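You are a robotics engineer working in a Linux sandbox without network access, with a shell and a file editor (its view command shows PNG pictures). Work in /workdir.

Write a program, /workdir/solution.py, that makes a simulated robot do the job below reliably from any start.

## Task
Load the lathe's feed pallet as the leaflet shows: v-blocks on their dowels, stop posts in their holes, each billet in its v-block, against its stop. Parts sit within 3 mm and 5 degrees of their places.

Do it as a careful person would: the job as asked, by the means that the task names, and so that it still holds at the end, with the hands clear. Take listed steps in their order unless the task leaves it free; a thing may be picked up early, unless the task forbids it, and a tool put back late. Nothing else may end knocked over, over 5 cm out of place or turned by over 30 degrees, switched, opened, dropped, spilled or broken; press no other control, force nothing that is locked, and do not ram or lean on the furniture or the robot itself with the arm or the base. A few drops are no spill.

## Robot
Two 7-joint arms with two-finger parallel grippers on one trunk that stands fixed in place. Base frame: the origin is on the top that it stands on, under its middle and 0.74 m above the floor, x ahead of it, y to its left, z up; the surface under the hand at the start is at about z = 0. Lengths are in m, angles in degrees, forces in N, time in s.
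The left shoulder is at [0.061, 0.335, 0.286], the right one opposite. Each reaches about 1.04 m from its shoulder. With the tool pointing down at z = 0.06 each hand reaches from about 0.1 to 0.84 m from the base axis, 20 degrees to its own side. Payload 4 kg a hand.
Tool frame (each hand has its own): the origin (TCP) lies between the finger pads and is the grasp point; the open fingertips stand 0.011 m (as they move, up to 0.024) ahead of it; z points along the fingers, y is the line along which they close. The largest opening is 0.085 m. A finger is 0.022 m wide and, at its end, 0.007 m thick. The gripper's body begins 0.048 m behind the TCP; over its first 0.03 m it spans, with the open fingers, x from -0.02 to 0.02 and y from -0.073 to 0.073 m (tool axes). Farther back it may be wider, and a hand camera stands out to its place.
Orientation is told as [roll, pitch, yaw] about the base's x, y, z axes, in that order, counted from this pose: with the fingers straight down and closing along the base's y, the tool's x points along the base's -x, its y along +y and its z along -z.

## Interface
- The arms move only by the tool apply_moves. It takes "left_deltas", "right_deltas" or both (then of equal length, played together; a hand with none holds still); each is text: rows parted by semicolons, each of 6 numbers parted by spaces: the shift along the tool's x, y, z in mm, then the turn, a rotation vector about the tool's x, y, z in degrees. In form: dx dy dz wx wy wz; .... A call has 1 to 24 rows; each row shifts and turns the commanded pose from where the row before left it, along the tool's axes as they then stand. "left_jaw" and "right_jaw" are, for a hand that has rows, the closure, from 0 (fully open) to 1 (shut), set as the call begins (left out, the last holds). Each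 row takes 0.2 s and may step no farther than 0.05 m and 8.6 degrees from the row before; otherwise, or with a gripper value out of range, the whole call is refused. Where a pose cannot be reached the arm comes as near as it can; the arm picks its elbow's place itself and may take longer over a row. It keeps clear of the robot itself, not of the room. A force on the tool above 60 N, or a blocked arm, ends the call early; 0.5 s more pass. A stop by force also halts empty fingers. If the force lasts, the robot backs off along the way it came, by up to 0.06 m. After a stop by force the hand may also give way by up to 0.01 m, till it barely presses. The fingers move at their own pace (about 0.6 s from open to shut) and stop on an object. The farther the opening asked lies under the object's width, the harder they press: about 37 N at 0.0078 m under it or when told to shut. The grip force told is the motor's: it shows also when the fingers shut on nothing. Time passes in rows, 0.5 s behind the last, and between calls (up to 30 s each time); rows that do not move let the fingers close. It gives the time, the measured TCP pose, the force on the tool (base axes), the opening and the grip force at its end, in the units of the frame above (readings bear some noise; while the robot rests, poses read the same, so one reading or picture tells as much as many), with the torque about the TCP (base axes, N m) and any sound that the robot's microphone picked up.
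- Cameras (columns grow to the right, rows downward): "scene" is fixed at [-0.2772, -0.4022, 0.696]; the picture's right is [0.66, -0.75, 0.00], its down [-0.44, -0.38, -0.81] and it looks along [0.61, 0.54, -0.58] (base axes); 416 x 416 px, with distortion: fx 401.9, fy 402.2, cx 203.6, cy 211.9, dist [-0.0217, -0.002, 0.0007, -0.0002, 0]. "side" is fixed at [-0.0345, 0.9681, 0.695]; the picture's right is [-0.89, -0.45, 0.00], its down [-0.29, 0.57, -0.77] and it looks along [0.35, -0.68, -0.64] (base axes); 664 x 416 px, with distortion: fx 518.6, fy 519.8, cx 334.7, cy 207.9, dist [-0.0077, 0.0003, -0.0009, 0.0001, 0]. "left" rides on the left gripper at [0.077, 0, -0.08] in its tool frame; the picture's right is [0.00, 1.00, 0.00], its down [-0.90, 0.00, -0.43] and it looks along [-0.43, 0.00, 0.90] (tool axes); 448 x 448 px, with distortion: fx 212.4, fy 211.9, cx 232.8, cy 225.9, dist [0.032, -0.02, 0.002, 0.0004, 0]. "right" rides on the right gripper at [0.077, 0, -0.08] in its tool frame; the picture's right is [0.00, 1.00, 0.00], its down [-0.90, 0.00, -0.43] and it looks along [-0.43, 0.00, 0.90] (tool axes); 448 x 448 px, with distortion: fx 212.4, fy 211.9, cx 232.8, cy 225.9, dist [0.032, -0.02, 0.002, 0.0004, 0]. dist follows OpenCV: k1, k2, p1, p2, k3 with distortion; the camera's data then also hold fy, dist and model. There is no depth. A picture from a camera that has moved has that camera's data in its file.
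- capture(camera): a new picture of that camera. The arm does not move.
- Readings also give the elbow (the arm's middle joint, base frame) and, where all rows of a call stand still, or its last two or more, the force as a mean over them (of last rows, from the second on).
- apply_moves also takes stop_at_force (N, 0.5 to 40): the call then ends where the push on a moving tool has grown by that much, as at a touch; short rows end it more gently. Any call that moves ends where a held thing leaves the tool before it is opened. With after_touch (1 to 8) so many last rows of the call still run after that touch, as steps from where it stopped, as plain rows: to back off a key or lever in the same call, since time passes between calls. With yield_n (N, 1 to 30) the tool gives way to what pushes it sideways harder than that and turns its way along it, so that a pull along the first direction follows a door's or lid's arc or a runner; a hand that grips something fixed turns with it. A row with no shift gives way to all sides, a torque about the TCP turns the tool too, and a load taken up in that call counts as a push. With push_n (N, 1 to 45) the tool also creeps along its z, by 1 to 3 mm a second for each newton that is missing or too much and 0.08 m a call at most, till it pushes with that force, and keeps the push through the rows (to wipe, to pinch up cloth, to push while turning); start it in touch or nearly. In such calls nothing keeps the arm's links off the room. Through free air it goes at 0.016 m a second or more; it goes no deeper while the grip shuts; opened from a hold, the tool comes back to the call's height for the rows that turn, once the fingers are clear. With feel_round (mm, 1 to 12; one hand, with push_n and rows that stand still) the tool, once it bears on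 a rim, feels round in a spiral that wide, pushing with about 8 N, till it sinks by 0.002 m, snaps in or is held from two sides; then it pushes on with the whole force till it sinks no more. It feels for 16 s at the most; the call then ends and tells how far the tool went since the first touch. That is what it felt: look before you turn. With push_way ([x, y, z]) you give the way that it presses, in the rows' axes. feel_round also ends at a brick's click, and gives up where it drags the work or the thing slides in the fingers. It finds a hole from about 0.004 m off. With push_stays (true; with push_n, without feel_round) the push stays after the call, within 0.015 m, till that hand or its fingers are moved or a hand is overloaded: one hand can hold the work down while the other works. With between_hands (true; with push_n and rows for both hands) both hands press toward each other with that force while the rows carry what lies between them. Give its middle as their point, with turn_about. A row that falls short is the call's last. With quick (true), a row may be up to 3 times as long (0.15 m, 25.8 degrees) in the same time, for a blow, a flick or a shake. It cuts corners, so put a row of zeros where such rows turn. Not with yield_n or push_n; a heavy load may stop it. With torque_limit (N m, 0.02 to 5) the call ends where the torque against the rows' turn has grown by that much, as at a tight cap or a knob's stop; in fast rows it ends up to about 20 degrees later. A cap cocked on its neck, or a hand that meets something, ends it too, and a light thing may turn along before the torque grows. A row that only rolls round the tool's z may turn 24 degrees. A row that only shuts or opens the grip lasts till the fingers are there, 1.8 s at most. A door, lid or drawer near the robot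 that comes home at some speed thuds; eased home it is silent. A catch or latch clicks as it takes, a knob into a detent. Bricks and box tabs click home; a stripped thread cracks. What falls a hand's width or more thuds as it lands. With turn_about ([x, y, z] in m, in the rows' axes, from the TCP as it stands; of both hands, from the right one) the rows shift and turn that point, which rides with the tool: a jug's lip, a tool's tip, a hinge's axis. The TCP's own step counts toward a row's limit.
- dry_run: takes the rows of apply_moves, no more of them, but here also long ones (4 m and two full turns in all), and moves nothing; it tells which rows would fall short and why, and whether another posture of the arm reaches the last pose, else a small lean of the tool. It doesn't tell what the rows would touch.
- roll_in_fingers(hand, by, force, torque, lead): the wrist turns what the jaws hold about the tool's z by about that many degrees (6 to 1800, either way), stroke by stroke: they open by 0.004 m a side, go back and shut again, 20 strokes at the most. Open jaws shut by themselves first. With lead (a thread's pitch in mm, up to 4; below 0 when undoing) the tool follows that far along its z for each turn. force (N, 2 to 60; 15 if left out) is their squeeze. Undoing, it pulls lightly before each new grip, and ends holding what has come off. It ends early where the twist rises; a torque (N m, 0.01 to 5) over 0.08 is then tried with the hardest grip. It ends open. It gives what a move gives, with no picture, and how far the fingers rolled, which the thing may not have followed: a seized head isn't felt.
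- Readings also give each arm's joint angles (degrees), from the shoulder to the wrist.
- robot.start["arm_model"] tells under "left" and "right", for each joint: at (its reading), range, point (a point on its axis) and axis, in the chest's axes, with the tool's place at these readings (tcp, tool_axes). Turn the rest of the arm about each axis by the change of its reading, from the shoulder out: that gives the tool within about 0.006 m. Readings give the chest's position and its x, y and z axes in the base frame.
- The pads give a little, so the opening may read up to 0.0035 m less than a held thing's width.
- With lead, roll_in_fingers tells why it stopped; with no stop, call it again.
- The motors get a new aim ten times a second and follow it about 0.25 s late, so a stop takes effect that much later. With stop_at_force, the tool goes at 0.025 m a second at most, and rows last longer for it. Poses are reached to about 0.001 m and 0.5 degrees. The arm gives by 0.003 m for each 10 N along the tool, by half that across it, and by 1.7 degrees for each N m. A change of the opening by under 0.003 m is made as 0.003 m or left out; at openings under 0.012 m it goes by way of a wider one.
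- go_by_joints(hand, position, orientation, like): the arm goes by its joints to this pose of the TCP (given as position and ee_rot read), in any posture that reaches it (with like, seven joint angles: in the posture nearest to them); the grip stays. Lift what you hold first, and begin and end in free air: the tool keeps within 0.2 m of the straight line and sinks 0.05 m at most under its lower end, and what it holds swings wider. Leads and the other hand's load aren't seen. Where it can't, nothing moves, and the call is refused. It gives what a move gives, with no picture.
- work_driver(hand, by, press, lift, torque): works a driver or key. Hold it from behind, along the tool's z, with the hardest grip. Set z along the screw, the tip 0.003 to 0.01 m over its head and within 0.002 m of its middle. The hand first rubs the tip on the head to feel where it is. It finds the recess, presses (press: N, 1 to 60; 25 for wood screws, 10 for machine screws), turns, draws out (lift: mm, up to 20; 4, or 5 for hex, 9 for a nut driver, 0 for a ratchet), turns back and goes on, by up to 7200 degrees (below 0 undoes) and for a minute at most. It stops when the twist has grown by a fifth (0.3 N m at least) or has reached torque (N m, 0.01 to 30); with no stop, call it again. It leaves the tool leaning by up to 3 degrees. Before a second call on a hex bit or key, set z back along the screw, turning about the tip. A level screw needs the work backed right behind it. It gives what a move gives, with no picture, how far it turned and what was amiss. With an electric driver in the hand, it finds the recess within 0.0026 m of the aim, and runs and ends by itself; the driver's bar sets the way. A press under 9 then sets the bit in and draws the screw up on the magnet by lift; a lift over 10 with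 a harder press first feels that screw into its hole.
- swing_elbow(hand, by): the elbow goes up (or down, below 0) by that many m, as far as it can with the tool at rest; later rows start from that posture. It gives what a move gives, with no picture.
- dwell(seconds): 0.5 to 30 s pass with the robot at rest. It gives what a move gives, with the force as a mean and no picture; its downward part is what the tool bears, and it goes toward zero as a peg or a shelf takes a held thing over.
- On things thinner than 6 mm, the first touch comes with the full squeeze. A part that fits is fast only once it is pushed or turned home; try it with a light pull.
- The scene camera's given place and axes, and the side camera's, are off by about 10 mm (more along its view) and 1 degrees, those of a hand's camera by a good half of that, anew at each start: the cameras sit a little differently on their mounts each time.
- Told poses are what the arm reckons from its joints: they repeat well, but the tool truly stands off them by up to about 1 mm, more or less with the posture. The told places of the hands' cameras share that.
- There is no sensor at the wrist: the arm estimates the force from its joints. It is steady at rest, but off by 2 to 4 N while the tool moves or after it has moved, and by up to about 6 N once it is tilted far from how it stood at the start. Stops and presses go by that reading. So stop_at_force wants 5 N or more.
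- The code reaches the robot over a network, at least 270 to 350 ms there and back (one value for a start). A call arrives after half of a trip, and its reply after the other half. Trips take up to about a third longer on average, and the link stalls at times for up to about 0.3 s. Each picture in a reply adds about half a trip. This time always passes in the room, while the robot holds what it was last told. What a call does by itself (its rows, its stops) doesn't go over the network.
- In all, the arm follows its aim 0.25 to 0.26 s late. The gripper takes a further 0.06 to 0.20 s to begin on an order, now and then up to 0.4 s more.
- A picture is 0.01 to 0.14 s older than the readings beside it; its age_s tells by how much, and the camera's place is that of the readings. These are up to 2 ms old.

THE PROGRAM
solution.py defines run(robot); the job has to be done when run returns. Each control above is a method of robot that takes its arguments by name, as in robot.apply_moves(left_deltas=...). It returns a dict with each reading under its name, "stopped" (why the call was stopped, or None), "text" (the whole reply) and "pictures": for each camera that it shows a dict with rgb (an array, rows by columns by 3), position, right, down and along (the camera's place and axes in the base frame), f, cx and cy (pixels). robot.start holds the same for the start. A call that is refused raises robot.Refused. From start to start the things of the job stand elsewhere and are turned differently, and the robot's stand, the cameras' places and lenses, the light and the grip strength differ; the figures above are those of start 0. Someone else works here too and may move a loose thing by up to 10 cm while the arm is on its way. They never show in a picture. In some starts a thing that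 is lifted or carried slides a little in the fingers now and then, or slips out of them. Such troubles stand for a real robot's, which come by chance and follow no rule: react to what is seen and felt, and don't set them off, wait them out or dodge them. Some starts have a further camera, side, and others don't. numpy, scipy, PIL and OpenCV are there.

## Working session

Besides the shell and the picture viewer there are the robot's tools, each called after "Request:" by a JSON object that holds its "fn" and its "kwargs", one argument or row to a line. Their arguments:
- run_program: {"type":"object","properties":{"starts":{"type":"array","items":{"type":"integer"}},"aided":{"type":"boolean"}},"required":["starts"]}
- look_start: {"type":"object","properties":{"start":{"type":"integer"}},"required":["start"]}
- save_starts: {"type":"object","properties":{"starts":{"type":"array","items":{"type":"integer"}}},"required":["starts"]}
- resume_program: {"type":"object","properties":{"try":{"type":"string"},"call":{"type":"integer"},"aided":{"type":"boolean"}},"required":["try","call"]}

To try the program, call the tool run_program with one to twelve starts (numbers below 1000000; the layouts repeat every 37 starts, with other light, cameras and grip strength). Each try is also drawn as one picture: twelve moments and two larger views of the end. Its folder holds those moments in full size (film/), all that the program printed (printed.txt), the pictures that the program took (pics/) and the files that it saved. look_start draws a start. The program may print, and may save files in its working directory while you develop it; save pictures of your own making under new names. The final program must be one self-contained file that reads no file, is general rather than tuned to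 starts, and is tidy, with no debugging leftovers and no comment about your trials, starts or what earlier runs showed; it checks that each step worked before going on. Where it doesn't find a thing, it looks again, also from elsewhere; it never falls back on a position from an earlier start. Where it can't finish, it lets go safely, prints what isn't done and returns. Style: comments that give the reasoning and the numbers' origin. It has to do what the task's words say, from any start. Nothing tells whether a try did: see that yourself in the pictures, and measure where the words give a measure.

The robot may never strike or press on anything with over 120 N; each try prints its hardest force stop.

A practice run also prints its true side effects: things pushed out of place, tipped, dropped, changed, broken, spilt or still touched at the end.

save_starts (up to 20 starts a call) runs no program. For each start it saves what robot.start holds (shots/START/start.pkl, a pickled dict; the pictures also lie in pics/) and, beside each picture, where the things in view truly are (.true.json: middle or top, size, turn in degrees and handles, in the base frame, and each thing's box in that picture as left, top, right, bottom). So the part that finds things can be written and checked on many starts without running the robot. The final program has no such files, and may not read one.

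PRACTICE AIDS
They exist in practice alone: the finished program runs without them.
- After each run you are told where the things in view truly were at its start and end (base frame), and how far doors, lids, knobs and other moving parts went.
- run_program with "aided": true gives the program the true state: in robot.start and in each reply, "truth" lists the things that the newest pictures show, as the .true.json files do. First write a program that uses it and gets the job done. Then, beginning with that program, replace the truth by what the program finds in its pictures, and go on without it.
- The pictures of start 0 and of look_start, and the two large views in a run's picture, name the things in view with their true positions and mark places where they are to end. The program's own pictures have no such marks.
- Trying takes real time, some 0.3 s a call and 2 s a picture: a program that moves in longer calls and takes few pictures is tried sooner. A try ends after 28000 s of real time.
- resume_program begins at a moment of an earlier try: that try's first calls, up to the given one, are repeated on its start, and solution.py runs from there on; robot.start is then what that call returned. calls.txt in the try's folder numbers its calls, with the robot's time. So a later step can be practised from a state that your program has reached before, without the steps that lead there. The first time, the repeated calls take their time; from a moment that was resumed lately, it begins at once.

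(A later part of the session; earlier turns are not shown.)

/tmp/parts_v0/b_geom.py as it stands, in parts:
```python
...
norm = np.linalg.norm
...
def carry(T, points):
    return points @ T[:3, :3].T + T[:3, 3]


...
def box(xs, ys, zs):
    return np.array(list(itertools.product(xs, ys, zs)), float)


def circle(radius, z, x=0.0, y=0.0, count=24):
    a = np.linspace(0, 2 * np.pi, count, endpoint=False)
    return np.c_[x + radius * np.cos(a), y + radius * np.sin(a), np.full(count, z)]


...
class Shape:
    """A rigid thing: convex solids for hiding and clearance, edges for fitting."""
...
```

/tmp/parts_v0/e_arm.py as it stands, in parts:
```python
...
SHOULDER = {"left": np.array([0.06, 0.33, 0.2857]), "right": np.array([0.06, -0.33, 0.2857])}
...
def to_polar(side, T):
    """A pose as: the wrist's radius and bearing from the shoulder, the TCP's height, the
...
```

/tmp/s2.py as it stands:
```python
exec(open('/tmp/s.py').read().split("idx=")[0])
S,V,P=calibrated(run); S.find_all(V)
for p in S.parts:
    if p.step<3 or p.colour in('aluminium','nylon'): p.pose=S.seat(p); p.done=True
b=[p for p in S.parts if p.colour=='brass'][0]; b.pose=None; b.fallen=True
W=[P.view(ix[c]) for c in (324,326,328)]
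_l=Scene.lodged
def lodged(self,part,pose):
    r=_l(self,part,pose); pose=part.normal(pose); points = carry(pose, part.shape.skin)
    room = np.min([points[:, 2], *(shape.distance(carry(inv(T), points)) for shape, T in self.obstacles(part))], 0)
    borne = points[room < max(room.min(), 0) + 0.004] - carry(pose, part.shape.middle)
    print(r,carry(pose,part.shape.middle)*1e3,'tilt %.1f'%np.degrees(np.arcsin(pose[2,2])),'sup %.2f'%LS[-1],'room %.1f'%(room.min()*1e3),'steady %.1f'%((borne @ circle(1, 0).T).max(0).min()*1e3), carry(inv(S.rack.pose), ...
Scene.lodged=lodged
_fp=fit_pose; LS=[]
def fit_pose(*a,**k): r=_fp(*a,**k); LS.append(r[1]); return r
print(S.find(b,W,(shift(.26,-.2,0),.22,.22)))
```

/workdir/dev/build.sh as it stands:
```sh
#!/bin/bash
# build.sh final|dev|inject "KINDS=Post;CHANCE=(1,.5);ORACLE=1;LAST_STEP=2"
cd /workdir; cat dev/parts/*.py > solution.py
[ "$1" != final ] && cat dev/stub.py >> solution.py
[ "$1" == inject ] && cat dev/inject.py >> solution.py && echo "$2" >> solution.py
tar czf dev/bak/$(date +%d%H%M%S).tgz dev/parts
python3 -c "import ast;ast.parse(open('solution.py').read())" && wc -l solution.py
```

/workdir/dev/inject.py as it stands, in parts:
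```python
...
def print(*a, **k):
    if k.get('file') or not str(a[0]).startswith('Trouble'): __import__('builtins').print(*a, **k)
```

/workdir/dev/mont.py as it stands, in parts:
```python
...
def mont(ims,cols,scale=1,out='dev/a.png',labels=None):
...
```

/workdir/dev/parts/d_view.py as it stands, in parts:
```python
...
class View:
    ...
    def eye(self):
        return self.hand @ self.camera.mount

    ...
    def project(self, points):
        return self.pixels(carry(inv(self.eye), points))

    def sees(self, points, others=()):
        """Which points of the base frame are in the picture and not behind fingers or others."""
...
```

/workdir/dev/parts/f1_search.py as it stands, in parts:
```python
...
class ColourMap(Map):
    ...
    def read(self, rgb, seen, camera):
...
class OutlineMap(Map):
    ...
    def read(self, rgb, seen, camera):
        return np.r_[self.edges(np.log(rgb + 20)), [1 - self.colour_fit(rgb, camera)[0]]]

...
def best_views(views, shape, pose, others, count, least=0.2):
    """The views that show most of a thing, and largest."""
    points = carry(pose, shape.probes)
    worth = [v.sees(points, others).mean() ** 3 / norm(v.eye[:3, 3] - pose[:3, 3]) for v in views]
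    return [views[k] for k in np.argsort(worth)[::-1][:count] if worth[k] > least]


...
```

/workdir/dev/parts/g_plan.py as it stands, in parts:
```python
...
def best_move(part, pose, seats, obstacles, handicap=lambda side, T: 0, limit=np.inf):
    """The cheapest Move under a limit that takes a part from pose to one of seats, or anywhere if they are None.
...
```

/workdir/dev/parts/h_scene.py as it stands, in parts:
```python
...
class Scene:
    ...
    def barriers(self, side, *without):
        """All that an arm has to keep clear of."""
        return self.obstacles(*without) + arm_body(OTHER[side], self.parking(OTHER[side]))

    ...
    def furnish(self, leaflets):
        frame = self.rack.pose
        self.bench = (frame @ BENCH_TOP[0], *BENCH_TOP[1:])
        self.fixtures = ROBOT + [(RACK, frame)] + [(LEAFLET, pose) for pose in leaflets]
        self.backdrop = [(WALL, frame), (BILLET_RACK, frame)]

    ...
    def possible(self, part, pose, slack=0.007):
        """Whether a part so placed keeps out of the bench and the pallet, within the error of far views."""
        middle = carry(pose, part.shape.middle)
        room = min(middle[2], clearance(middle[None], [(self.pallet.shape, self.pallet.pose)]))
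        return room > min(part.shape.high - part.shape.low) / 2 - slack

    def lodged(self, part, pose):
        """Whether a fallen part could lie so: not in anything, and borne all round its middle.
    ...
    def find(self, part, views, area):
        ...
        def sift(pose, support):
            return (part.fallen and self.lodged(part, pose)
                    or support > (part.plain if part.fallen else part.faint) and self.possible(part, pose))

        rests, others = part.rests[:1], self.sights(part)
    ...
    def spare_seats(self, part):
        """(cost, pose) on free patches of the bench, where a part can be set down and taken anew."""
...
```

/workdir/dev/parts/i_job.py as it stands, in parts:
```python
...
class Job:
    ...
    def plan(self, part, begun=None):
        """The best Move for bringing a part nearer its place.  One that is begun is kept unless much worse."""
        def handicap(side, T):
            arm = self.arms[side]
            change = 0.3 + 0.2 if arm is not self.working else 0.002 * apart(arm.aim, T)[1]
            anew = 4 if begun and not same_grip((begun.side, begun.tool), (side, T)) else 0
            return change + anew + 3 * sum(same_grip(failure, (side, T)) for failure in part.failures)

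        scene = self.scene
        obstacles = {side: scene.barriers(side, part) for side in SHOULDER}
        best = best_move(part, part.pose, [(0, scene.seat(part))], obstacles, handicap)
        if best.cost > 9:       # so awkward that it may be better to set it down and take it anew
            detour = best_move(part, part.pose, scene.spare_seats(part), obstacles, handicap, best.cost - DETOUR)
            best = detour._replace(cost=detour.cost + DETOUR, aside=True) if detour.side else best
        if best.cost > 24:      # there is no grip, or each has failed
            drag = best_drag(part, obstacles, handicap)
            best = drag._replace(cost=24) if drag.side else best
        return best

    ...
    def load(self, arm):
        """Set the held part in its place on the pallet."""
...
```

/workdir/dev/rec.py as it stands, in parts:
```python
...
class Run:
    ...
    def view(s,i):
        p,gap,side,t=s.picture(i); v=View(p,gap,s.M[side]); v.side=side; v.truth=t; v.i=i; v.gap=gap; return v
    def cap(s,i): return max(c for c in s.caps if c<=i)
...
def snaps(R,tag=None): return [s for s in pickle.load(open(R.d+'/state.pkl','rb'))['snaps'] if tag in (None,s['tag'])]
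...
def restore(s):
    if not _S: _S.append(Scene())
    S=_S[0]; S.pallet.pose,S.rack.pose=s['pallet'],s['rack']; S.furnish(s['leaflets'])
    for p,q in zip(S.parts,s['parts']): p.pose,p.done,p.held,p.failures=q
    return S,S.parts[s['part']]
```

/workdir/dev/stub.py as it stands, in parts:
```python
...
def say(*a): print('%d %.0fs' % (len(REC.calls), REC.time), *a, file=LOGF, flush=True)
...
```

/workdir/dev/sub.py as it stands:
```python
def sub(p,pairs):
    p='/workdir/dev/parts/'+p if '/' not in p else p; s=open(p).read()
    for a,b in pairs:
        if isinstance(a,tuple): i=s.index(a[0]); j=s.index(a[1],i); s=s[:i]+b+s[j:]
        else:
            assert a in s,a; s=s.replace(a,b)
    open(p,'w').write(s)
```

```bash
cd /workdir; grep -n 'LETGO' runs/037_start505/log.txt; awk '/LETGO white/{f=1} f' runs/037_start505/log.txt | grep -v -E 'search (red|green|blue|yellow|copper|brass|nylon|alum|steel)' | cut -c1-190 | head -100
```

```text
21:61 147s LETGO green v-block (305.5 363.1 98.1)
73:144 343s LETGO white v-block (398.5 229.5 140.7)
144 343s LETGO white v-block (398.5 229.5 140.7)
144 343s TROUBLE the left hand was let go: the held thing left the tool
145 345s HUNT white v-block
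151 360s search white v-block 0.68 (390.2 362.8 11.9) up(-0.0 0.0 -1.0) err(0.2 -1.2 -0.1) tilt 180
151 360s refit white v-block 0.87 moved(0.0 -0.1 -0.6)0.0deg err(0.2 -1.3 -0.0) tilt 180
151 360s TRUTH white v-block ([0.39, 0.364, 0.012], 180, -177.0) sup 0.86 found 0.3mm 0deg
151 360s plan white v-block 24.00 left [0.42, 4.49, 0.05, 1.17, 14.95, 55.51] (0, 0, None, array([-0.02299654, -0.03272857,  0.        ]))
155 395s refit white v-block 0.87 moved(0.3 0.1 0.1)0.3deg err(0.4 -1.1 0.0) tilt 180
155 395s plan white v-block 24.00 left [0.42, 4.51, 0.05, 1.18, 14.95, 55.49] (0, 0, None, array([-0.0125657 , -0.03797503,  0.        ]))
157 411s guarded free off (-0.4 -0.2 -0.4) 0.2deg F (-2.6 0.1 -0.3)
157 411s DRAG white v-block (-12.6 -38.0 0.0)
159 419s HUNT white v-block
166 437s search white v-block 0.74 (378.7 326.8 12.2) up(0.0 -0.0 -1.0) err(-0.3 -1.2 0.2) tilt 180
166 437s refit white v-block 0.87 moved(-0.0 -0.0 -0.4)0.0deg err(-0.3 -1.2 0.2) tilt 180
166 437s TRUTH white v-block None sup 0.00 found None
166 437s plan white v-block 24.00 left [0.41, -0.46, 0.05, -0.12, 15.0, 60.46] (0, 0, None, array([-0.01011079, -0.03870106,  0.        ]))
170 469s refit white v-block 0.87 moved(-0.2 0.2 -0.7)0.4deg err(-0.5 -1.0 -0.5) tilt 180
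170 469s plan white v-block 24.00 left [0.4, -0.43, 0.05, -0.11, 15.0, 60.43] (0, 0, None, array([-0.02807583, -0.02849119,  0.        ]))
173 488s guarded free off (0.8 0.4 0.4) 0.3deg F (-1.6 -0.3 0.7)
173 488s DRAG white v-block (-28.1 -28.5 0.0)
175 496s HUNT white v-block
182 514s search white v-block 0.76 (352.0 299.5 11.8) up(0.0 -0.0 -1.0) err(-1.0 -0.5 -0.2) tilt 180
182 514s refit white v-block 0.90 moved(-0.0 -0.0 -0.9)0.0deg err(-1.0 -0.5 -0.2) tilt 180
182 514s TRUTH white v-block None sup 0.00 found None
182 514s plan white v-block 24.00 left [0.38, -4.61, 0.05, -1.21, 14.95, 84.61] (0, 0, None, array([ 0.03871214, -0.01006828,  0.        ]))
182 514s plan yellow v-block 4.70 left [0.28, 63.83, 0.03, -6.43, 29.3, 192.39] (0.048, np.float64(0.064), None, None)
187 551s GONE yellow v-block
187 551s plan yellow v-block 2.00 left [0.28, 51.56, 0.03, -6.46, 14.64, 203.8] (0.048, np.float64(0.064), None, None)
191 557s refit yellow v-block 0.79 moved(-0.3 -0.5 -0.7)0.3deg err(67.3 35.3 -0.7) tilt 0
191 557s plan yellow v-block 2.01 left [0.28, 51.61, 0.03, -6.51, 14.62, 204.01] (0.048, np.float64(0.064), None, None)
193 561s guarded free off (0.3 -0.4 -0.7) 0.1deg F (-0.6 -0.5 1.2)
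194 563s shut gap 47.9 F (-0.3 -0.3 1.5) 27.9
197 570s inhand yellow v-block 0.78/0.78 moved(0.6 -0.1 -0.0)0.6deg err(83.5 -338.0 78.3) tilt 0 gap 47.9
197 570s TRUESLIDE yellow v-block world (-82.9 338.1 -78.5) tool (-33.3 -343.6 90.6) tilt 0 foot/top [0.0, 0.028]
197 570s pallet 0.76 moved(-0.7 0.0 -0.3)0.1deg err(-0.2 -0.9 -0.4) tilt 0
199 573s inhand yellow v-block 0.78/0.78 moved(0.2 0.1 -0.2)0.2deg err(83.0 -337.0 37.7) tilt 0 gap 47.9
199 573s TRUESLIDE yellow v-block world (-82.2 337.0 -37.7) tool (-42.8 -342.2 53.3) tilt 0 foot/top [0.0, 0.028]
199 573s pallet 0.67 moved(0.2 0.0 0.3)0.1deg err(0.1 -0.9 -0.1) tilt 0
201 577s guarded touch off (-0.3 0.1 4.3) 0.2deg F (-1.4 0.4 0.9)
205 583s pallet 0.73 moved(0.1 -0.1 -0.0)0.1deg err(0.1 -1.0 -0.2) tilt 0
205 583s refit yellow v-block 0.82 moved(-0.3 -0.2 -0.4)0.9deg err(83.3 -337.1 18.5) tilt 0
205 583s SEATED yellow v-block 0.6mm 0.9deg
205 583s plan white v-block 24.00 left [0.38, -4.61, 0.05, -1.21, 14.95, 184.61] (0, 0, None, array([ 0.03871214, -0.01006828,  0.        ]))
209 599s refit white v-block 0.90 moved(-0.2 0.2 -0.1)0.1deg err(-1.2 -0.4 -0.2) tilt 180
209 599s plan white v-block 24.00 left [0.38, -4.59, 0.05, -1.2, 14.95, 184.59] (0, 0, None, array([ 0.03682999, -0.01560614,  0.        ]))
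211 615s guarded free off (0.2 0.1 0.2) 0.4deg F (-0.5 0.5 0.3)
211 615s DRAG white v-block (36.8 -15.6 0.0)
213 622s HUNT white v-block
219 636s search white v-block 0.75 (382.7 287.9 11.6) up(0.0 -0.0 -1.0) err(-0.3 -1.1 -0.4) tilt 180
219 636s refit white v-block 0.90 moved(0.0 -0.0 -1.2)0.0deg err(-0.3 -1.1 -0.4) tilt 180
219 636s TRUTH white v-block ([0.383, 0.289, 0.012], 180, 177.0) sup 0.90 found 0.1mm 0deg
219 636s plan white v-block 24.00 left [0.41, -5.88, 0.05, -1.54, 14.92, 65.88] (0, 0, None, array([-0.02625208,  0.03017993,  0.        ]))
223 671s refit white v-block 0.87 moved(0.2 -0.3 0.2)0.6deg err(-0.2 -1.4 -0.2) tilt 180
223 671s plan white v-block 24.00 left [0.41, -5.91, 0.05, -1.55, 14.92, 65.91] (0, 0, None, array([ 0.03952608, -0.00613916,  0.        ]))
225 686s guarded free off (0.3 0.1 -0.3) 0.2deg F (-2.0 0.1 0.4)
225 686s DRAG white v-block (39.5 -6.1 0.0)
227 693s HUNT white v-block
234 711s search white v-block 0.74 (384.1 293.8 11.8) up(-0.0 0.0 -1.0) err(0.1 -1.2 -0.2) tilt 180
234 711s refit white v-block 0.91 moved(0.0 0.0 -0.9)0.0deg err(0.1 -1.2 -0.2) tilt 180
234 711s TRUTH white v-block ([0.384, 0.295, 0.012], 180, 162.0) sup 0.92 found 0.1mm 0deg
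234 711s plan white v-block 24.00 left [0.35, -20.72, 0.05, 14.03, 5.31, 60.72] (0, 0, None, array([-0.03741641,  0.01414257,  0.        ]))
238 746s refit white v-block 0.89 moved(-0.3 0.2 -0.2)0.4deg err(-0.2 -1.1 -0.3) tilt 180
238 746s plan white v-block 24.00 left [0.35, -20.72, 0.05, 14.03, 5.31, 60.72] (0, 0, None, array([-0.03199964,  0.02400048,  0.        ]))
240 761s guarded free off (-0.7 -0.5 -0.1) 0.1deg F (-3.0 0.0 2.0)
240 761s DRAG white v-block (-32.0 24.0 0.0)
244 776s cpu 291
```

```bash
cd /workdir; cat > /tmp/s3.py <<'E'
exec(open('/workdir/dev/rec.py').read())
R=Run('037_start497'); ims=[];lab=[]
for c,pt in ((491,(.343,.033,.042)),(495,(.343,.033,.042)),(562,(.388,.124,.055)),(521,(.784,-.162,.015)),(525,(.784,-.162,.015)),(584,(.784,-.162,.015))):
    v=R.view(R.cap(c)); im=np.clip(v.rgb,0,255).astype(np.uint8)[...,::-1].copy(); uv=v.project(np.array([pt]))[0]
    cv2.circle(im,tuple(int(x) for x in uv),14,(0,0,255),1); ims.append(im); lab.append(c)
mont(ims,3,1,labels=lab)
E
python3 /tmp/s3.py
```

```text
(no output)
```

View /workdir/dev/a.png

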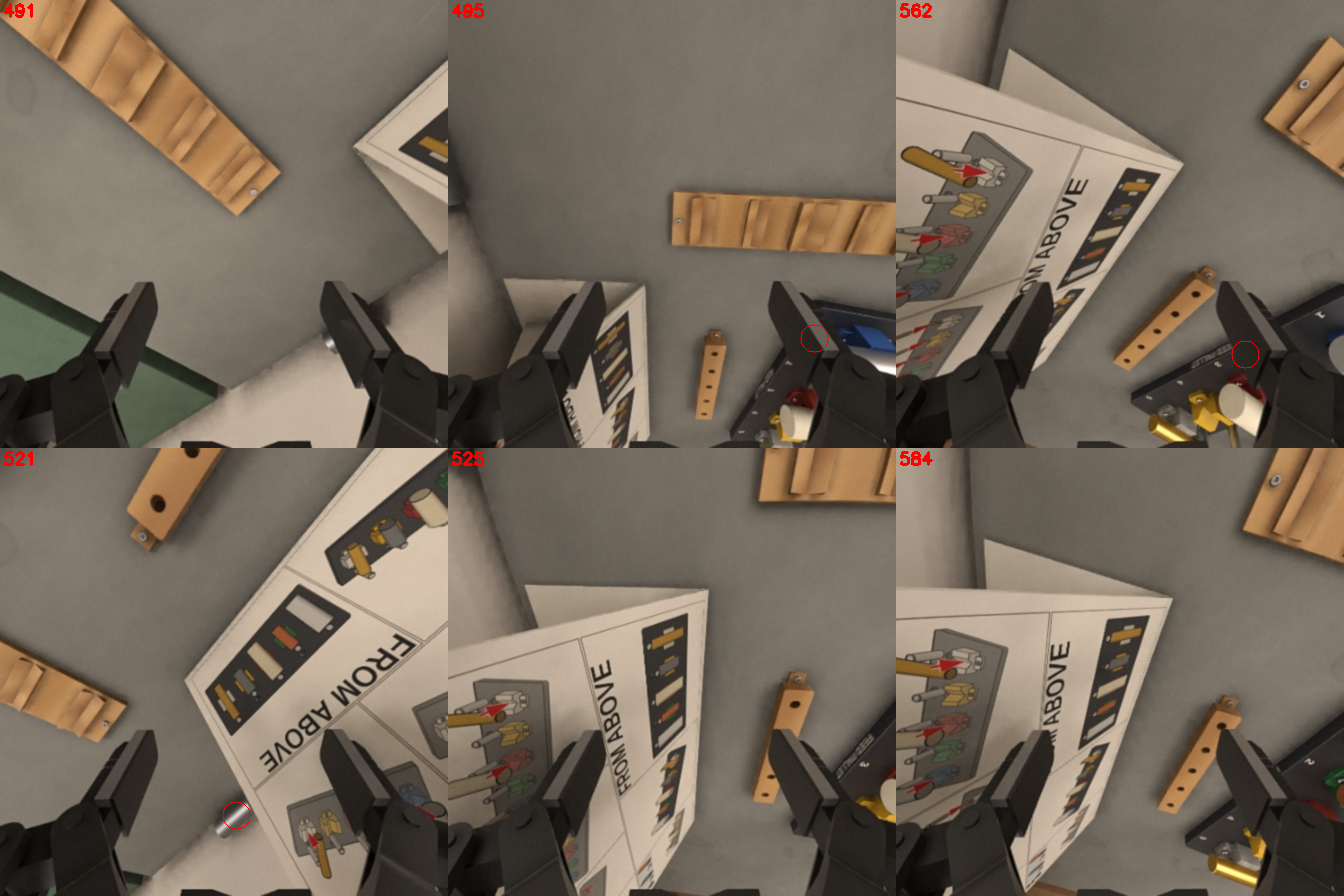

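```bash
cd /workdir; cat > /tmp/s4.py <<'E'
exec(open('/workdir/dev/rec.py').read())
ims=[];lab=[]
for r in ('037_start497','037_start505','037_start489','037_start513','037_start481','037_start485'):
    R=Run(r); s=snaps(R)[0]; S,_=restore(s); F=S.rack.pose
    line=lambda x:carry(F,np.c_[np.full(30,x),np.linspace(-.58,-.2,30),np.zeros(30)])
    best=max((R.view(i) for i in R.caps[:8]+R.caps[-30:]),key=lambda v:v.sees(line(.335),S.fixtures).sum()/norm(v.eye[:3,3]-line(.335)[15])**2)
    im=cv2.resize(np.clip(best.rgb*1.3,0,255).astype(np.uint8)[...,::-1],None,fx=3,fy=3,interpolation=cv2.INTER_CUBIC)
    for x,col in ((.28,(0,255,0)),(.32,(255,0,0)),(.335,(0,0,255))):
        L=line(x); L=L[best.sees(L)]
        for uv in best.project(L): cv2.circle(im,tuple(int(a*3+1) for a in uv),1,col,-1)
    c=np.clip(best.project(L).mean(0)*3,224,448*3-224); ims.append(cv2.getRectSubPix(im,(448,448),tuple(map(float,c)))); lab.append(r[-3:])
mont(ims,3,1,labels=lab)
R=Run('037_start505'); s=[s for s in snaps(R,'plan') if s['call']==219][0]; S,p=restore(s); p.failures=[]
ob={side:S.barriers(side,p) for side in SHOULDER}
seats=S.spare_seats(p); print(sorted({round(c,1) for c,_ in seats}))
print(best_move(p,p.pose,None,ob).cost)
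m=best_move(p,p.pose,seats,ob); print(m.cost,m.side,m.width,None if m.side is None else to_polar(m.side,m.tool))
E
python3 /tmp/s4.py
```

```text
[np.float64(1.2), np.float64(1.3), np.float64(1.5), np.float64(9.2), np.float64(9.3), np.float64(9.5)]
0.1030993256836518
24.649827167221346 right 0.074 [  0.64  77.58   0.03 -35.49  -6.02 279.9 ]
```

View /workdir/dev/a.png

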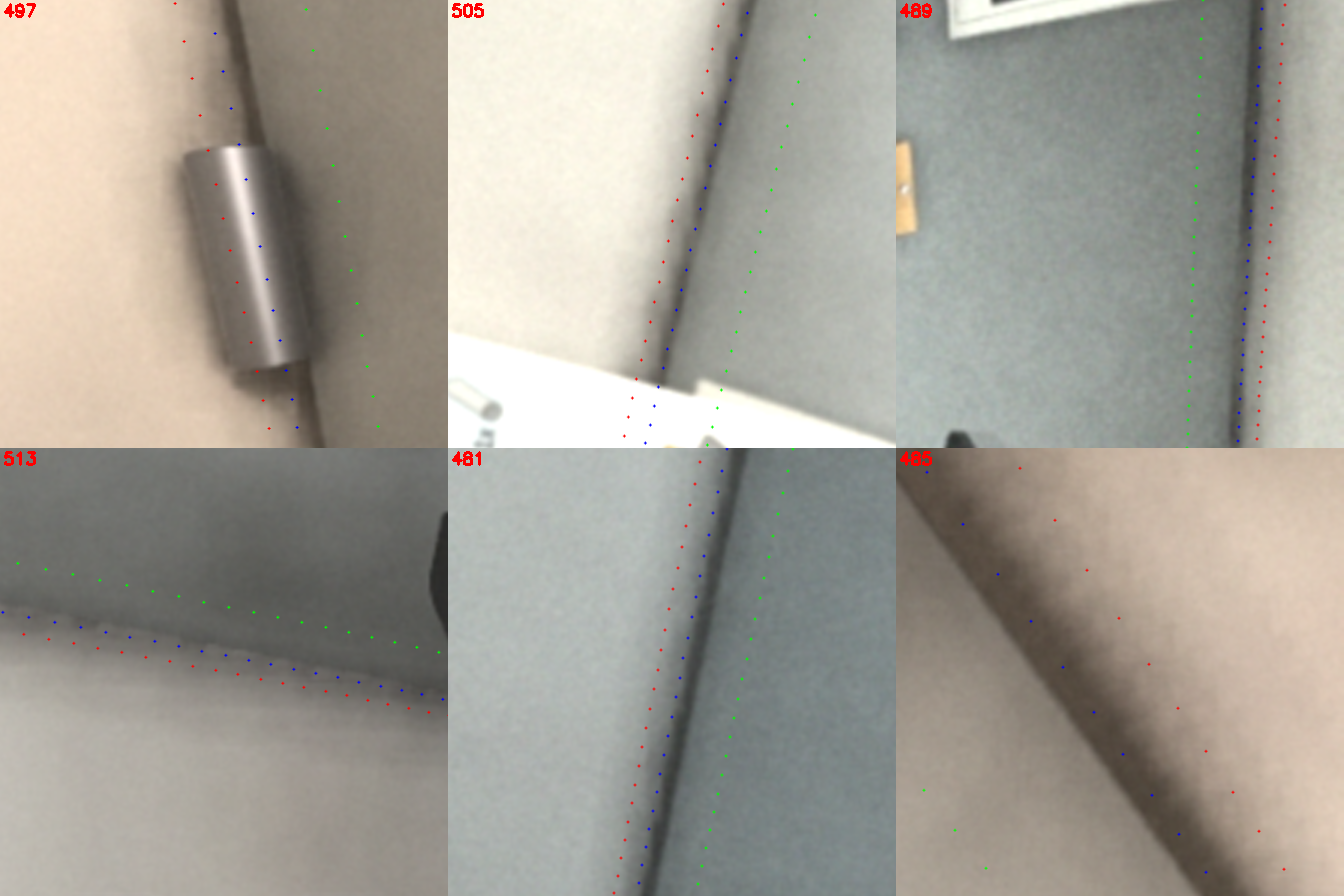

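```bash
cd /workdir; cat dev/replay.py | head -30; grep -n "WALL\|BENCH_TOP\|\.bench\b" dev/parts/*.py | cut -c1-170
```

```text
# replay.py RUN...: run the run's own program on its recorded replies, with the present overlay, to get snapshots
import sys,os,pickle,glob,cv2
for run in sys.argv[1:]:
    d='/workdir/runs/'+run; C=pickle.load(open(d+'/calls.pkl','rb'))
    src=open(d+'/solution.py').read().split('# ---- DEV OVERLAY')[0]+open('/workdir/dev/stub.py').read()
    fs=iter(sorted((f for f in glob.glob(d+'/pics/*.png') if '/000_' not in f),key=lambda f:int(f.split('/')[-1].split('_')[0])))
    class Robot:
        class Refused(Exception): pass
        start=pickle.load(open('/workdir/shots/%d/start.pkl'%(int(run.split('start')[1])%37),'rb')); i=0
        def __getattr__(s,n):
            def f(**k):
                m,_,r=C[s.i]; s.i+=1; assert m==n,(s.i,m,n)
                if n=='capture': r['pictures'][k['camera']]['rgb']=cv2.imread(next(fs))[...,::-1]
                if s.i>int(os.environ.get('UPTO',9999)): raise RuntimeError
                return r
            return f
    os.makedirs('/tmp/rp/'+run,exist_ok=True); os.chdir('/tmp/rp/'+run); G={'__name__':'x'}; exec(compile(src,'s','exec'),G); G['TRIES']=3; G['run'](Robot())
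    os.system(f'cp state.pkl {d}/state.pkl; wc -l log.txt {d}/log.txt | head -2; diff log.txt {d}/log.txt | wc -l')
dev/parts/d_view.py:12:        self.bench = np.zeros(3)        # the bench top's tones in its pictures
dev/parts/f1_search.py:55:        tone = tones(rgb) - camera.bench
dev/parts/f2_parts.py:146:BENCH_TOP = (shift(-0.12, 0, 0), 0.40, 0.59)
dev/parts/f2_parts.py:147:WALL = Shape(box((0.32, 0.5), (-2, 2), (0, 1.5)))
dev/parts/h_scene.py:20:        self.bench = None                               # its top, as an area
dev/parts/h_scene.py:33:        return clearance(SHOULDER[side][None], [(WALL, self.rack.pose)], 1) < UPPER_ARM
dev/parts/h_scene.py:74:        self.bench = (frame @ BENCH_TOP[0], *BENCH_TOP[1:])
dev/parts/h_scene.py:76:        self.backdrop = [(WALL, frame), (BILLET_RACK, frame)]
dev/parts/h_scene.py:106:        on_bench = (abs(carry(inv(self.bench[0]), points.mean(0))[:2]) < np.add(self.bench[1:], 0.02)).all()
dev/parts/h_scene.py:140:            self.find(part, views, self.bench)
dev/parts/h_scene.py:250:        frame, *halves = self.bench
dev/parts/i_job.py:107:            arm.camera.bench = bench_tones([view for view in views if view.camera is arm.camera])
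```

```bash
cd /workdir; python3 - <<'E'
exec(open('dev/sub.py').read())
sub('f2_parts.py',[("WALL = Shape(box((0.32, 0.5), (-2, 2), (0, 1.5)))\n","WALL = Shape(box((0.333, 0.5), (-2, 2), (0, 0.2)), box((0.32, 0.5), (-2, 2), (0.2, 1.5)))   # with a margin for elbows\n")])
sub('h_scene.py',[("""            return (part.fallen and self.lodged(part, pose)
                    or support > (part.plain if part.fallen else part.faint) and self.possible(part, pose))
""","""            if not part.fallen:
                return support > part.faint and self.possible(part, pose)
            # The racks' shapes are known only roughly, so what two views show plainly is believed anyway.
            return self.lodged(part, pose) or (support > part.plain and self.possible(part, pose) and
                                               len(best_views(views, part.shape, pose, others, 2)) == min(len(views), 2))
""")])
sub('i_job.py',[("""        if best.cost > 24:      # there is no grip, or each has failed
            drag""","""        if not best.side or best.cost > 24 and not best_move(part, part.pose, None, obstacles, handicap, 8).side:
            # There is hardly room for the fingers, or each grip has failed.
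            drag""")])
s=open('dev/inject.py').read()
s+='''
FROM = None; _begin = Job.begin
def begin(s):
    if not FROM: return _begin(s)
    G = {}; exec(open('/workdir/dev/rec.py').read(), G); R = G['Run'](FROM[0]); sn = [x for x in G['snaps'](R) if x['call'] >= FROM[1]][0]; S = s.scene
    S.pallet.pose, S.rack.pose = sn['pallet'], sn['rack']; S.furnish(sn['leaflets'])
    for p, q in zip(S.parts, sn['parts']): p.pose, p.done, p.held, p.failures = q
    for h, a in s.arms.items(): a.camera.mount, a.camera.bench = R.M[h].mount, R.M[h].bench
    STATE['mounts'] += [R.M['right'].mount, R.M['left'].mount]; say('mount 0.9'); say('mount 0.9')
    s.working = s.arms[sn['side']]; S.parts[sn['part']].last_seen = [h for h in pickle.load(open(R.d + '/state.pkl', 'rb'))['hunts'] if h['first'] >= FROM[1]][0]['seen']
Job.begin = begin
'''
open('dev/inject.py','w').write(s)
E
python3 /tmp/s2.py | tail -1; dev/build.sh inject "CHANCE={Block:(),Post:(),Billet:()};ORACLE=0;LAST_STEP=1;FROM=('037_start505',145)"; awk 'length>120{print FILENAME": "FNR}' dev/parts/*.py; sed -n 143,147p runs/037_start505/calls.txt
```

```text
True
2179 solution.py
dev/parts/h_scene.py: 117
143 341.3 s apply_moves
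144 343.3 s apply_moves
145 344.6 s apply_moves
146 350.1 s apply_moves
147 350.5 s capture
```

Request:
{"fn": "resume_program", "kwargs": {
  "try": "037_start505",
  "call": 145,
  "aided": true
}}

```text
start 505: the program ran to its end; ended at 574 s after 81 calls; force stops 0; side effects: none; picture: runs/038_start505/film.png
truly, at the start (base frame, m): pallet plate middle [0.223, 0.166, 0.015], turned -86.0 degrees; blue v-block middle [0.478, 0.399, 0.017], turned -97.0 degrees; stop post middle [0.415, 0.238, 0.038], turned -90.0 degrees; aluminium billet middle [0.33, -0.16, 0.034], turned -90.0 degrees; green v-block middle [0.286, 0.541, 0.013], turned -1.0 degrees; stop post middle [0.415, 0.194, 0.038], turned -90.0 degrees; copper billet middle [0.392, -0.16, 0.024], turned -90.0 degrees; red v-block middle [0.44, 0.551, 0.016], turned 47.0 degrees; stop post middle [0.415, 0.15, 0.038], turned -90.0 degrees; nylon billet middle [0.126, -0.18, 0.02], turned 130.0 degrees; yellow v-block middle [0.143, 0.426, 0.014], turned 166.0 degrees; stop post middle [0.415, 0.106, 0.038], turned -90.0 degrees; steel billet middle [0.454, -0.206, 0.023], turned -92.0 degrees; white v-block middle [0.413, 0.313, 0.012], turned -161.0 degrees; stop post middle [0.415, 0.062, 0.038], turned -90.0 degrees; brass billet middle [0.247, -0.135, 0.021], turned 78.0 degrees
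truly, at the end (base frame, m): pallet plate middle [0.223, 0.166, 0.015], turned -86.0 degrees; blue v-block middle [0.208, 0.317, 0.036], turned -85.0 degrees; stop post middle [0.415, 0.238, 0.038], turned -90.0 degrees; aluminium billet middle [0.33, -0.16, 0.034], turned -90.0 degrees; green v-block middle [0.215, 0.241, 0.032], turned 94.0 degrees; stop post middle [0.415, 0.194, 0.038], turned -90.0 degrees; copper billet middle [0.392, -0.16, 0.024], turned -90.0 degrees; red v-block middle [0.221, 0.165, 0.035], turned -85.0 degrees; stop post middle [0.415, 0.15, 0.038], turned -90.0 degrees; nylon billet middle [0.126, -0.18, 0.02], turned 130.0 degrees; yellow v-block middle [0.227, 0.09, 0.033], turned 94.0 degrees; stop post middle [0.415, 0.106, 0.038], turned -90.0 degrees; steel billet middle [0.454, -0.206, 0.023], turned -92.0 degrees; white v-block middle [0.232, 0.014, 0.031], turned -86.0 degrees; stop post middle [0.415, 0.062, 0.038], turned -90.0 degrees; brass billet middle [0.247, -0.135, 0.021], turned 78.0 degrees
Not done: stop post 1, stop post 2, stop post 3, stop post 4, stop post 5, aluminium billet, nylon billet, brass billet, copper billet, steel billet
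```

```bash
cd /workdir; grep -E 'plan|ASIDE|TROUBLE|HUNT|TRUTH|SEATED|guarded|GONE|shut' runs/038_start505/log.txt | cut -c1-150; echo; grep -h TRUTH runs/037_*/log.txt | cut -d' ' -f4- | awk '{print}' | sed 's/ v-block//;s/ billet//' | cut -c1-90
```

```text
0 0s HUNT white v-block
6 360s TRUTH white v-block ([0.39, 0.364, 0.012], 180, -177.0) sup 0.86 found 0.1mm 0deg
6 360s plan white v-block 29.77 left [0.54, 4.29, 0.03, 1.57, 41.97, 178.31] (0.074, np.float64(0.0853), True, None)
10 398s plan white v-block 29.53 left [0.54, 4.56, 0.03, 1.37, 41.98, 177.98] (0.074, np.float64(0.0853), True, None)
12 407s guarded free off (0.2 0.2 -0.1) 0.4deg F (-2.8 0.2 0.5)
13 409s shut gap 74.1 F (-3.0 0.4 0.5) 27.9
14 411s ASIDE white v-block
19 441s guarded free off (0.0 -0.1 2.4) 0.3deg F (-2.1 -0.6 3.5)
23 447s plan yellow v-block 4.68 left [0.28, 63.83, 0.03, -6.43, 29.3, 192.39] (0.048, np.float64(0.064), None, None)
23 447s plan white v-block 13.47 right [0.58, -30.47, 0.05, 47.4, 27.89, 300.47] (0.04, np.float64(0.056), None, None)
28 466s plan yellow v-block 4.32 left [0.28, 64.29, 0.03, -6.22, 29.35, 191.97] (0.048, np.float64(0.064), None, None)
30 471s guarded free off (-0.4 0.2 -0.1) 0.2deg F (-1.7 -0.2 0.6)
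31 472s shut gap 47.9 F (-1.9 -0.2 0.8) 27.7
38 487s guarded touch off (0.7 -0.4 15.1) 0.3deg F (-1.0 -1.9 0.4)
39 488s guarded touch off (0.0 0.0 13.1) 0.0deg F (-0.8 -0.6 -0.6)
40 490s guarded touch off (0.0 0.0 13.1) 0.0deg F (-1.0 -1.0 -0.3)
41 492s guarded touch off (0.2 -0.1 13.1) 0.0deg F (-0.9 0.5 0.6)
42 493s guarded touch off (-0.2 0.0 13.1) 0.1deg F (-1.0 -1.1 0.1)
43 495s guarded touch off (0.0 0.1 13.1) 0.1deg F (-0.1 -0.5 0.7)
54 510s guarded touch off (-1.9 0.3 4.1) 0.4deg F (-2.3 2.0 -0.4)
58 516s SEATED yellow v-block 0.5mm 0.5deg
58 516s plan white v-block 13.47 right [0.58, -30.47, 0.05, 47.4, 27.89, 300.47] (0.04, np.float64(0.056), None, None)
64 534s plan white v-block 12.98 right [0.58, -30.44, 0.05, 47.4, 27.9, 300.48] (0.04, np.float64(0.056), None, None)
66 540s guarded free off (0.2 -0.0 -0.1) 0.2deg F (-0.3 -2.0 1.4)
67 542s shut gap 40.1 F (-0.5 -2.2 1.1) 27.6
75 560s guarded touch off (-0.5 -0.6 4.5) 0.4deg F (3.0 -1.0 4.4)
79 565s SEATED white v-block 0.5mm 1.3deg

green ([0.381, 0.642, 0.013], 0, -13.0) sup 0.82 found 0.0mm 0deg
red ([0.597, 0.591, 0.016], 0, -16.0) sup 0.85 found 0.1mm 0deg
yellow ([0.316, 0.43, 0.023], 20, -72.0) sup 0.80 found 0.1mm 0deg
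aluminium ([0.38, -0.104, 0.034], 11, -90.0) sup 0.77 found 0.1mm 0deg
nylon ([0.287, -0.119, 0.03], 112, -90.0) sup 0.96 found 0.1mm 0deg
copper ([0.491, 0.048, 0.014], 57, -136.0) sup 0.80 found 0.3mm 0deg
steel ([0.466, -0.22, 0.016], 0, 110.0) sup 0.12 found 2.2mm 68deg
red ([0.516, 0.469, 0.016], 0, -70.0) sup 0.85 found 0.0mm 0deg
white ([0.436, 0.287, 0.012], 0, 119.0) sup 0.87 found 0.1mm 0deg
aluminium ([0.354, -0.126, 0.023], 173, 173.0) sup 0.90 found 0.1mm 0deg
nylon ([0.256, -0.21, 0.031], 19, -90.0) sup 0.93 found 0.0mm 0deg
copper ([0.45, -0.079, 0.014], 1, -44.0) sup 0.25 found 1.3mm 31deg
steel ([0.449, -0.218, 0.029], 68, -128.0) sup 0.75 found 0.3mm 1deg
yellow ([0.332, 0.315, 0.014], 0, 50.0) sup 0.81 found 0.1mm 0deg
aluminium ([0.406, -0.215, 0.027], 48, -95.0) sup 0.67 found 0.3mm 0deg
nylon ([0.252, -0.272, 0.032], 82, -43.0) sup 0.94 found 0.1mm 0deg
brass ([0.407, -0.185, 0.013], 49, -66.0) sup 0.76 found 0.2mm 0deg
copper ([0.355, -0.17, 0.014], 9, -57.0) sup 0.79 found 0.2mm 0deg
steel ([0.503, -0.175, 0.016], 0, 96.0) sup 0.16 found 1.8mm 79deg
white ([0.455, 0.283, 0.012], 0, 5.0) sup 0.84 found 0.1mm 0deg
aluminium ([0.382, -0.127, 0.03], 69, -62.0) sup 0.88 found 0.3mm 0deg
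nylon ([0.121, 0.068, 0.02], 51, 28.0) sup 0.94 found 0.2mm 0deg
brass ([0.302, -0.152, 0.012], 68, -12.0) sup 0.76 found 0.1mm 0deg
copper ([0.467, -0.211, 0.022], 70, -85.0) sup 0.76 found 0.4mm 2deg
steel ([0.357, -0.127, 0.016], 1, -83.0) sup 0.06 found 2.1mm 86deg
red ([0.556, 0.547, 0.016], 0, -175.0) sup 0.75 found 0.1mm 0deg
yellow ([0.249, 0.458, 0.014], 0, 85.0) sup 0.77 found 0.0mm 0deg
yellow ([0.251, 0.456, 0.014], 0, 85.0) sup 0.75 found 0.1mm 0deg
aluminium ([0.38, -0.096, 0.034], 25, -90.0) sup 0.76 found 0.3mm 0deg
nylon ([0.256, -0.117, 0.031], 37, -90.0) sup 0.92 found 0.0mm 0deg
brass ([0.349, -0.105, 0.02], 159, -92.0) sup 0.69 found 0.0mm 0deg
steel ([0.784, -0.162, 0.015], 174, 90.0) sup 0.68 found 482.5mm 17deg
steel ([0.784, -0.162, 0.015], 174, 90.0) sup 0.44 found 58.6mm 7deg
steel ([0.784, -0.162, 0.015], 174, 90.0) sup 0.49 found 492.8mm 10deg
steel ([0.784, -0.162, 0.015], 174, 90.0) sup 0.53 found 82.5mm 12deg
steel ([0.784, -0.162, 0.015], 174, 90.0) sup 0.50 found 507.5mm 10deg
green ([0.31, 0.476, 0.013], 0, 96.0) sup 0.72 found 0.1mm 0deg
white ([0.287, -0.085, 0.031], 0, 87.0) sup 0.75 found 0.2mm 0deg
white ([0.287, -0.084, 0.042], 0, 146.0) sup 0.74 found 0.2mm 0deg
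aluminium ([0.38, -0.214, 0.034], 4, -90.0) sup 0.69 found 0.2mm 0deg
nylon ([0.222, -0.116, 0.039], 7, -89.0) sup 0.89 found 0.0mm 0deg
nylon ([0.216, -0.116, 0.039], 7, -84.0) sup 0.87 found 0.0mm 0deg
brass ([0.291, -0.185, 0.023], 90, -127.0) sup 0.72 found 0.2mm 0deg
copper ([0.35, 0.118, 0.046], 22, 164.0) sup 0.72 found 0.0mm 0deg
steel ([0.659, -0.299, 0.016], 163, -142.0) sup 0.74 found 0.8mm 0deg
green ([0.307, 0.415, 0.013], 0, -25.0) sup 0.80 found 0.1mm 0deg
white ([0.39, 0.364, 0.012], 180, -177.0) sup 0.86 found 0.3mm 0deg
white None sup 0.00 found None
white None sup 0.00 found None
white ([0.383, 0.289, 0.012], 180, 177.0) sup 0.90 found 0.1mm 0deg
white ([0.384, 0.295, 0.012], 180, 162.0) sup 0.92 found 0.1mm 0deg
aluminium ([0.324, -0.04, 0.065], 68, -158.0) sup 0.74 found 0.2mm 0deg
nylon ([0.203, -0.254, 0.02], 2, 144.0) sup 0.28 found 0.3mm 27deg
brass ([0.341, -0.235, 0.02], 8, 82.0) sup 0.74 found 0.1mm 0deg
copper ([0.421, -0.297, 0.014], 79, -167.0) sup 0.78 found 0.6mm 0deg
steel ([0.501, -0.117, 0.016], 36, -98.0) sup 0.69 found 0.4mm 0deg
white ([0.522, 0.263, 0.012], 0, 180.0) sup 0.81 found 0.7mm 0deg
white ([0.521, 0.176, 0.012], 0, -180.0) sup 0.81 found 0.3mm 0deg
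blue ([0.377, 0.311, 0.028], 41, -90.0) sup 0.50 found 0.7mm 21deg
blue ([0.31, 0.252, 0.036], 0, -90.0) sup 0.82 found 0.1mm 0deg
blue ([0.306, 0.255, 0.043], 12, 119.0) sup 0.83 found 0.1mm 0deg
red ([0.445, 0.497, 0.016], 0, -19.0) sup 0.85 found 0.1mm 0deg
aluminium ([0.38, -0.214, 0.034], 21, -90.0) sup 0.70 found 0.1mm 0deg
nylon ([0.189, -0.175, 0.02], 33, 33.0) sup 0.94 found 0.1mm 0deg
brass ([0.344, -0.25, 0.02], 169, -86.0) sup 0.77 found 0.6mm 1deg
copper ([0.464, -0.118, 0.014], 1, 51.0) sup 0.18 found 1.0mm 39deg
steel ([0.555, -0.29, 0.016], 3, -161.0) sup 0.69 found 0.4mm 0deg
green ([0.333, 0.369, 0.027], 24, 105.0) sup 0.80 found 0.1mm 0deg
red ([0.362, 0.528, 0.016], 0, 7.0) sup 0.82 found 0.2mm 0deg
aluminium ([0.38, -0.198, 0.034], 8, -90.0) sup 0.65 found 0.2mm 0deg
nylon ([0.247, -0.118, 0.039], 8, -82.0) sup 0.95 found 0.0mm 0deg
brass ([0.318, -0.206, 0.022], 7, -90.0) sup 0.73 found 0.1mm 0deg
copper ([0.33, 0.102, 0.033], 2, 1.0) sup 0.79 found 0.4mm 1deg
```

```bash
cd /workdir; awk '$1>=23 && $1<=58' runs/038_start505/log.txt | grep -v TRUESLIDE | cut -c1-150; awk '$1>=95 && $1<=125' runs/037_start513/log.txt | cut -c1-150
```

```text
23 447s plan yellow v-block 4.68 left [0.28, 63.83, 0.03, -6.43, 29.3, 192.39] (0.048, np.float64(0.064), None, None)
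23 447s plan white v-block 13.47 right [0.58, -30.47, 0.05, 47.4, 27.89, 300.47] (0.04, np.float64(0.056), None, None)
28 466s refit yellow v-block 0.79 moved(-1.6 1.6 -0.9)0.0deg err(0.0 -0.9 -0.3) tilt 0
28 466s plan yellow v-block 4.32 left [0.28, 64.29, 0.03, -6.22, 29.35, 191.97] (0.048, np.float64(0.064), None, None)
30 471s guarded free off (-0.4 0.2 -0.1) 0.2deg F (-1.7 -0.2 0.6)
31 472s shut gap 47.9 F (-1.9 -0.2 0.8) 27.7
34 480s inhand yellow v-block 0.77/0.77 moved(0.0 -0.1 0.5)0.4deg err(-1.6 -0.4 -1.3) tilt 0 gap 47.9
34 480s pallet 0.71 moved(-0.8 -0.2 -0.5)0.0deg err(-0.3 -1.1 -0.6) tilt 0
36 483s inhand yellow v-block 0.78/0.78 moved(-0.2 0.0 0.2)0.2deg err(-1.5 -0.2 -0.5) tilt 0 gap 47.9
36 483s pallet 0.65 moved(0.9 0.3 0.5)0.0deg err(0.6 -0.8 -0.1) tilt 0
38 487s guarded touch off (0.7 -0.4 15.1) 0.3deg F (-1.0 -1.9 0.4)
39 488s guarded touch off (0.0 0.0 13.1) 0.0deg F (-0.8 -0.6 -0.6)
40 490s guarded touch off (0.0 0.0 13.1) 0.0deg F (-1.0 -1.0 -0.3)
41 492s guarded touch off (0.2 -0.1 13.1) 0.0deg F (-0.9 0.5 0.6)
42 493s guarded touch off (-0.2 0.0 13.1) 0.1deg F (-1.0 -1.1 0.1)
43 495s guarded touch off (0.0 0.1 13.1) 0.1deg F (-0.1 -0.5 0.7)
44 495s inhand yellow v-block 0.78/0.78 moved(0.1 0.0 -0.1)0.1deg err(-1.5 -0.7 -1.0) tilt 0 gap 47.9
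47 499s inhand yellow v-block 0.79/0.79 moved(-0.0 0.0 0.1)0.0deg err(-1.5 -0.7 -1.0) tilt 0 gap 47.9
47 499s pallet 0.70 moved(-0.9 -0.1 -0.3)0.0deg err(-0.3 -0.9 -0.3) tilt 0
49 502s inhand yellow v-block 0.79/0.79 moved(-0.1 -0.0 0.0)0.1deg err(-1.5 0.1 -1.2) tilt 1 gap 47.9
49 502s pallet 0.65 moved(0.7 0.3 0.4)0.0deg err(0.5 -0.7 0.1) tilt 0
54 510s guarded touch off (-1.9 0.3 4.1) 0.4deg F (-2.3 2.0 -0.4)
58 516s pallet 0.68 moved(-0.8 -0.5 -0.3)0.0deg err(-0.3 -1.1 -0.2) tilt 0
58 516s refit yellow v-block 0.80 moved(-0.9 -0.2 -0.6)0.5deg err(-1.0 -0.8 -0.6) tilt 0
58 516s SEATED yellow v-block 0.5mm 0.5deg
58 516s plan white v-block 13.47 right [0.58, -30.47, 0.05, 47.4, 27.89, 300.47] (0.04, np.float64(0.056), None, None)
96 275s search white v-block 0.22 None 
103 297s search white v-block 0.45 (522.6 263.2 11.6) up(0.0 0.0 1.0) err(0.6 0.2 -0.4) tilt 0
103 297s TRUTH white v-block ([0.522, 0.263, 0.012], 0, 180.0) sup 0.81 found 0.7mm 0deg
103 297s plan white v-block 0.60 left [0.47, -8.21, 0.03, 0.0, -0.0, 278.19] (0.048, np.float64(0.064), None, None)
109 328s search white v-block 0.22 None 
109 328s GONE white v-block
109 328s TROUBLE the white v-block is not where it was
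110 332s HUNT white v-block
116 342s search white v-block 0.22 None 
125 390s search white v-block 0.36 (521.8 176.3 11.2) up(0.0 0.0 1.0) err(0.8 0.3 -0.8) tilt 0
125 390s refit white v-block 0.81 moved(-0.0 0.0 -1.7)0.0deg err(0.8 0.3 -0.9) tilt 0
125 390s TRUTH white v-block ([0.521, 0.176, 0.012], 0, -180.0) sup 0.81 found 0.3mm 0deg
125 390s plan white v-block 3.94 right [0.65, 50.44, 0.04, -5.87, -5.45, 309.67] (0.04, np.float64(0.056), None, None)
```

```bash
cd /workdir; python3 - <<'E'
exec(open('dev/sub.py').read())
sub('h_scene.py',[("""            # The racks' shapes are known only roughly, so what two views show plainly is believed anyway.
            return self.lodged(part, pose) or (support > part.plain and self.possible(part, pose) and
                                               len(best_views(views, part.shape, pose, others, 2)) == min(len(views), 2))
""","""            if self.lodged(part, pose):
                return True
            # The racks' shapes are known only roughly, so what two views show plainly is believed anyway.
            return (support > part.plain and self.possible(part, pose)
                    and len(best_views(views, part.shape, pose, others, 2)) == len(views[:2]))
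""")])
E
python3 /tmp/s2.py | tail -1; dev/build.sh final;  awk 'length>120{print FILENAME": "FNR}' solution.py
```

```text
True
2011 solution.py
```

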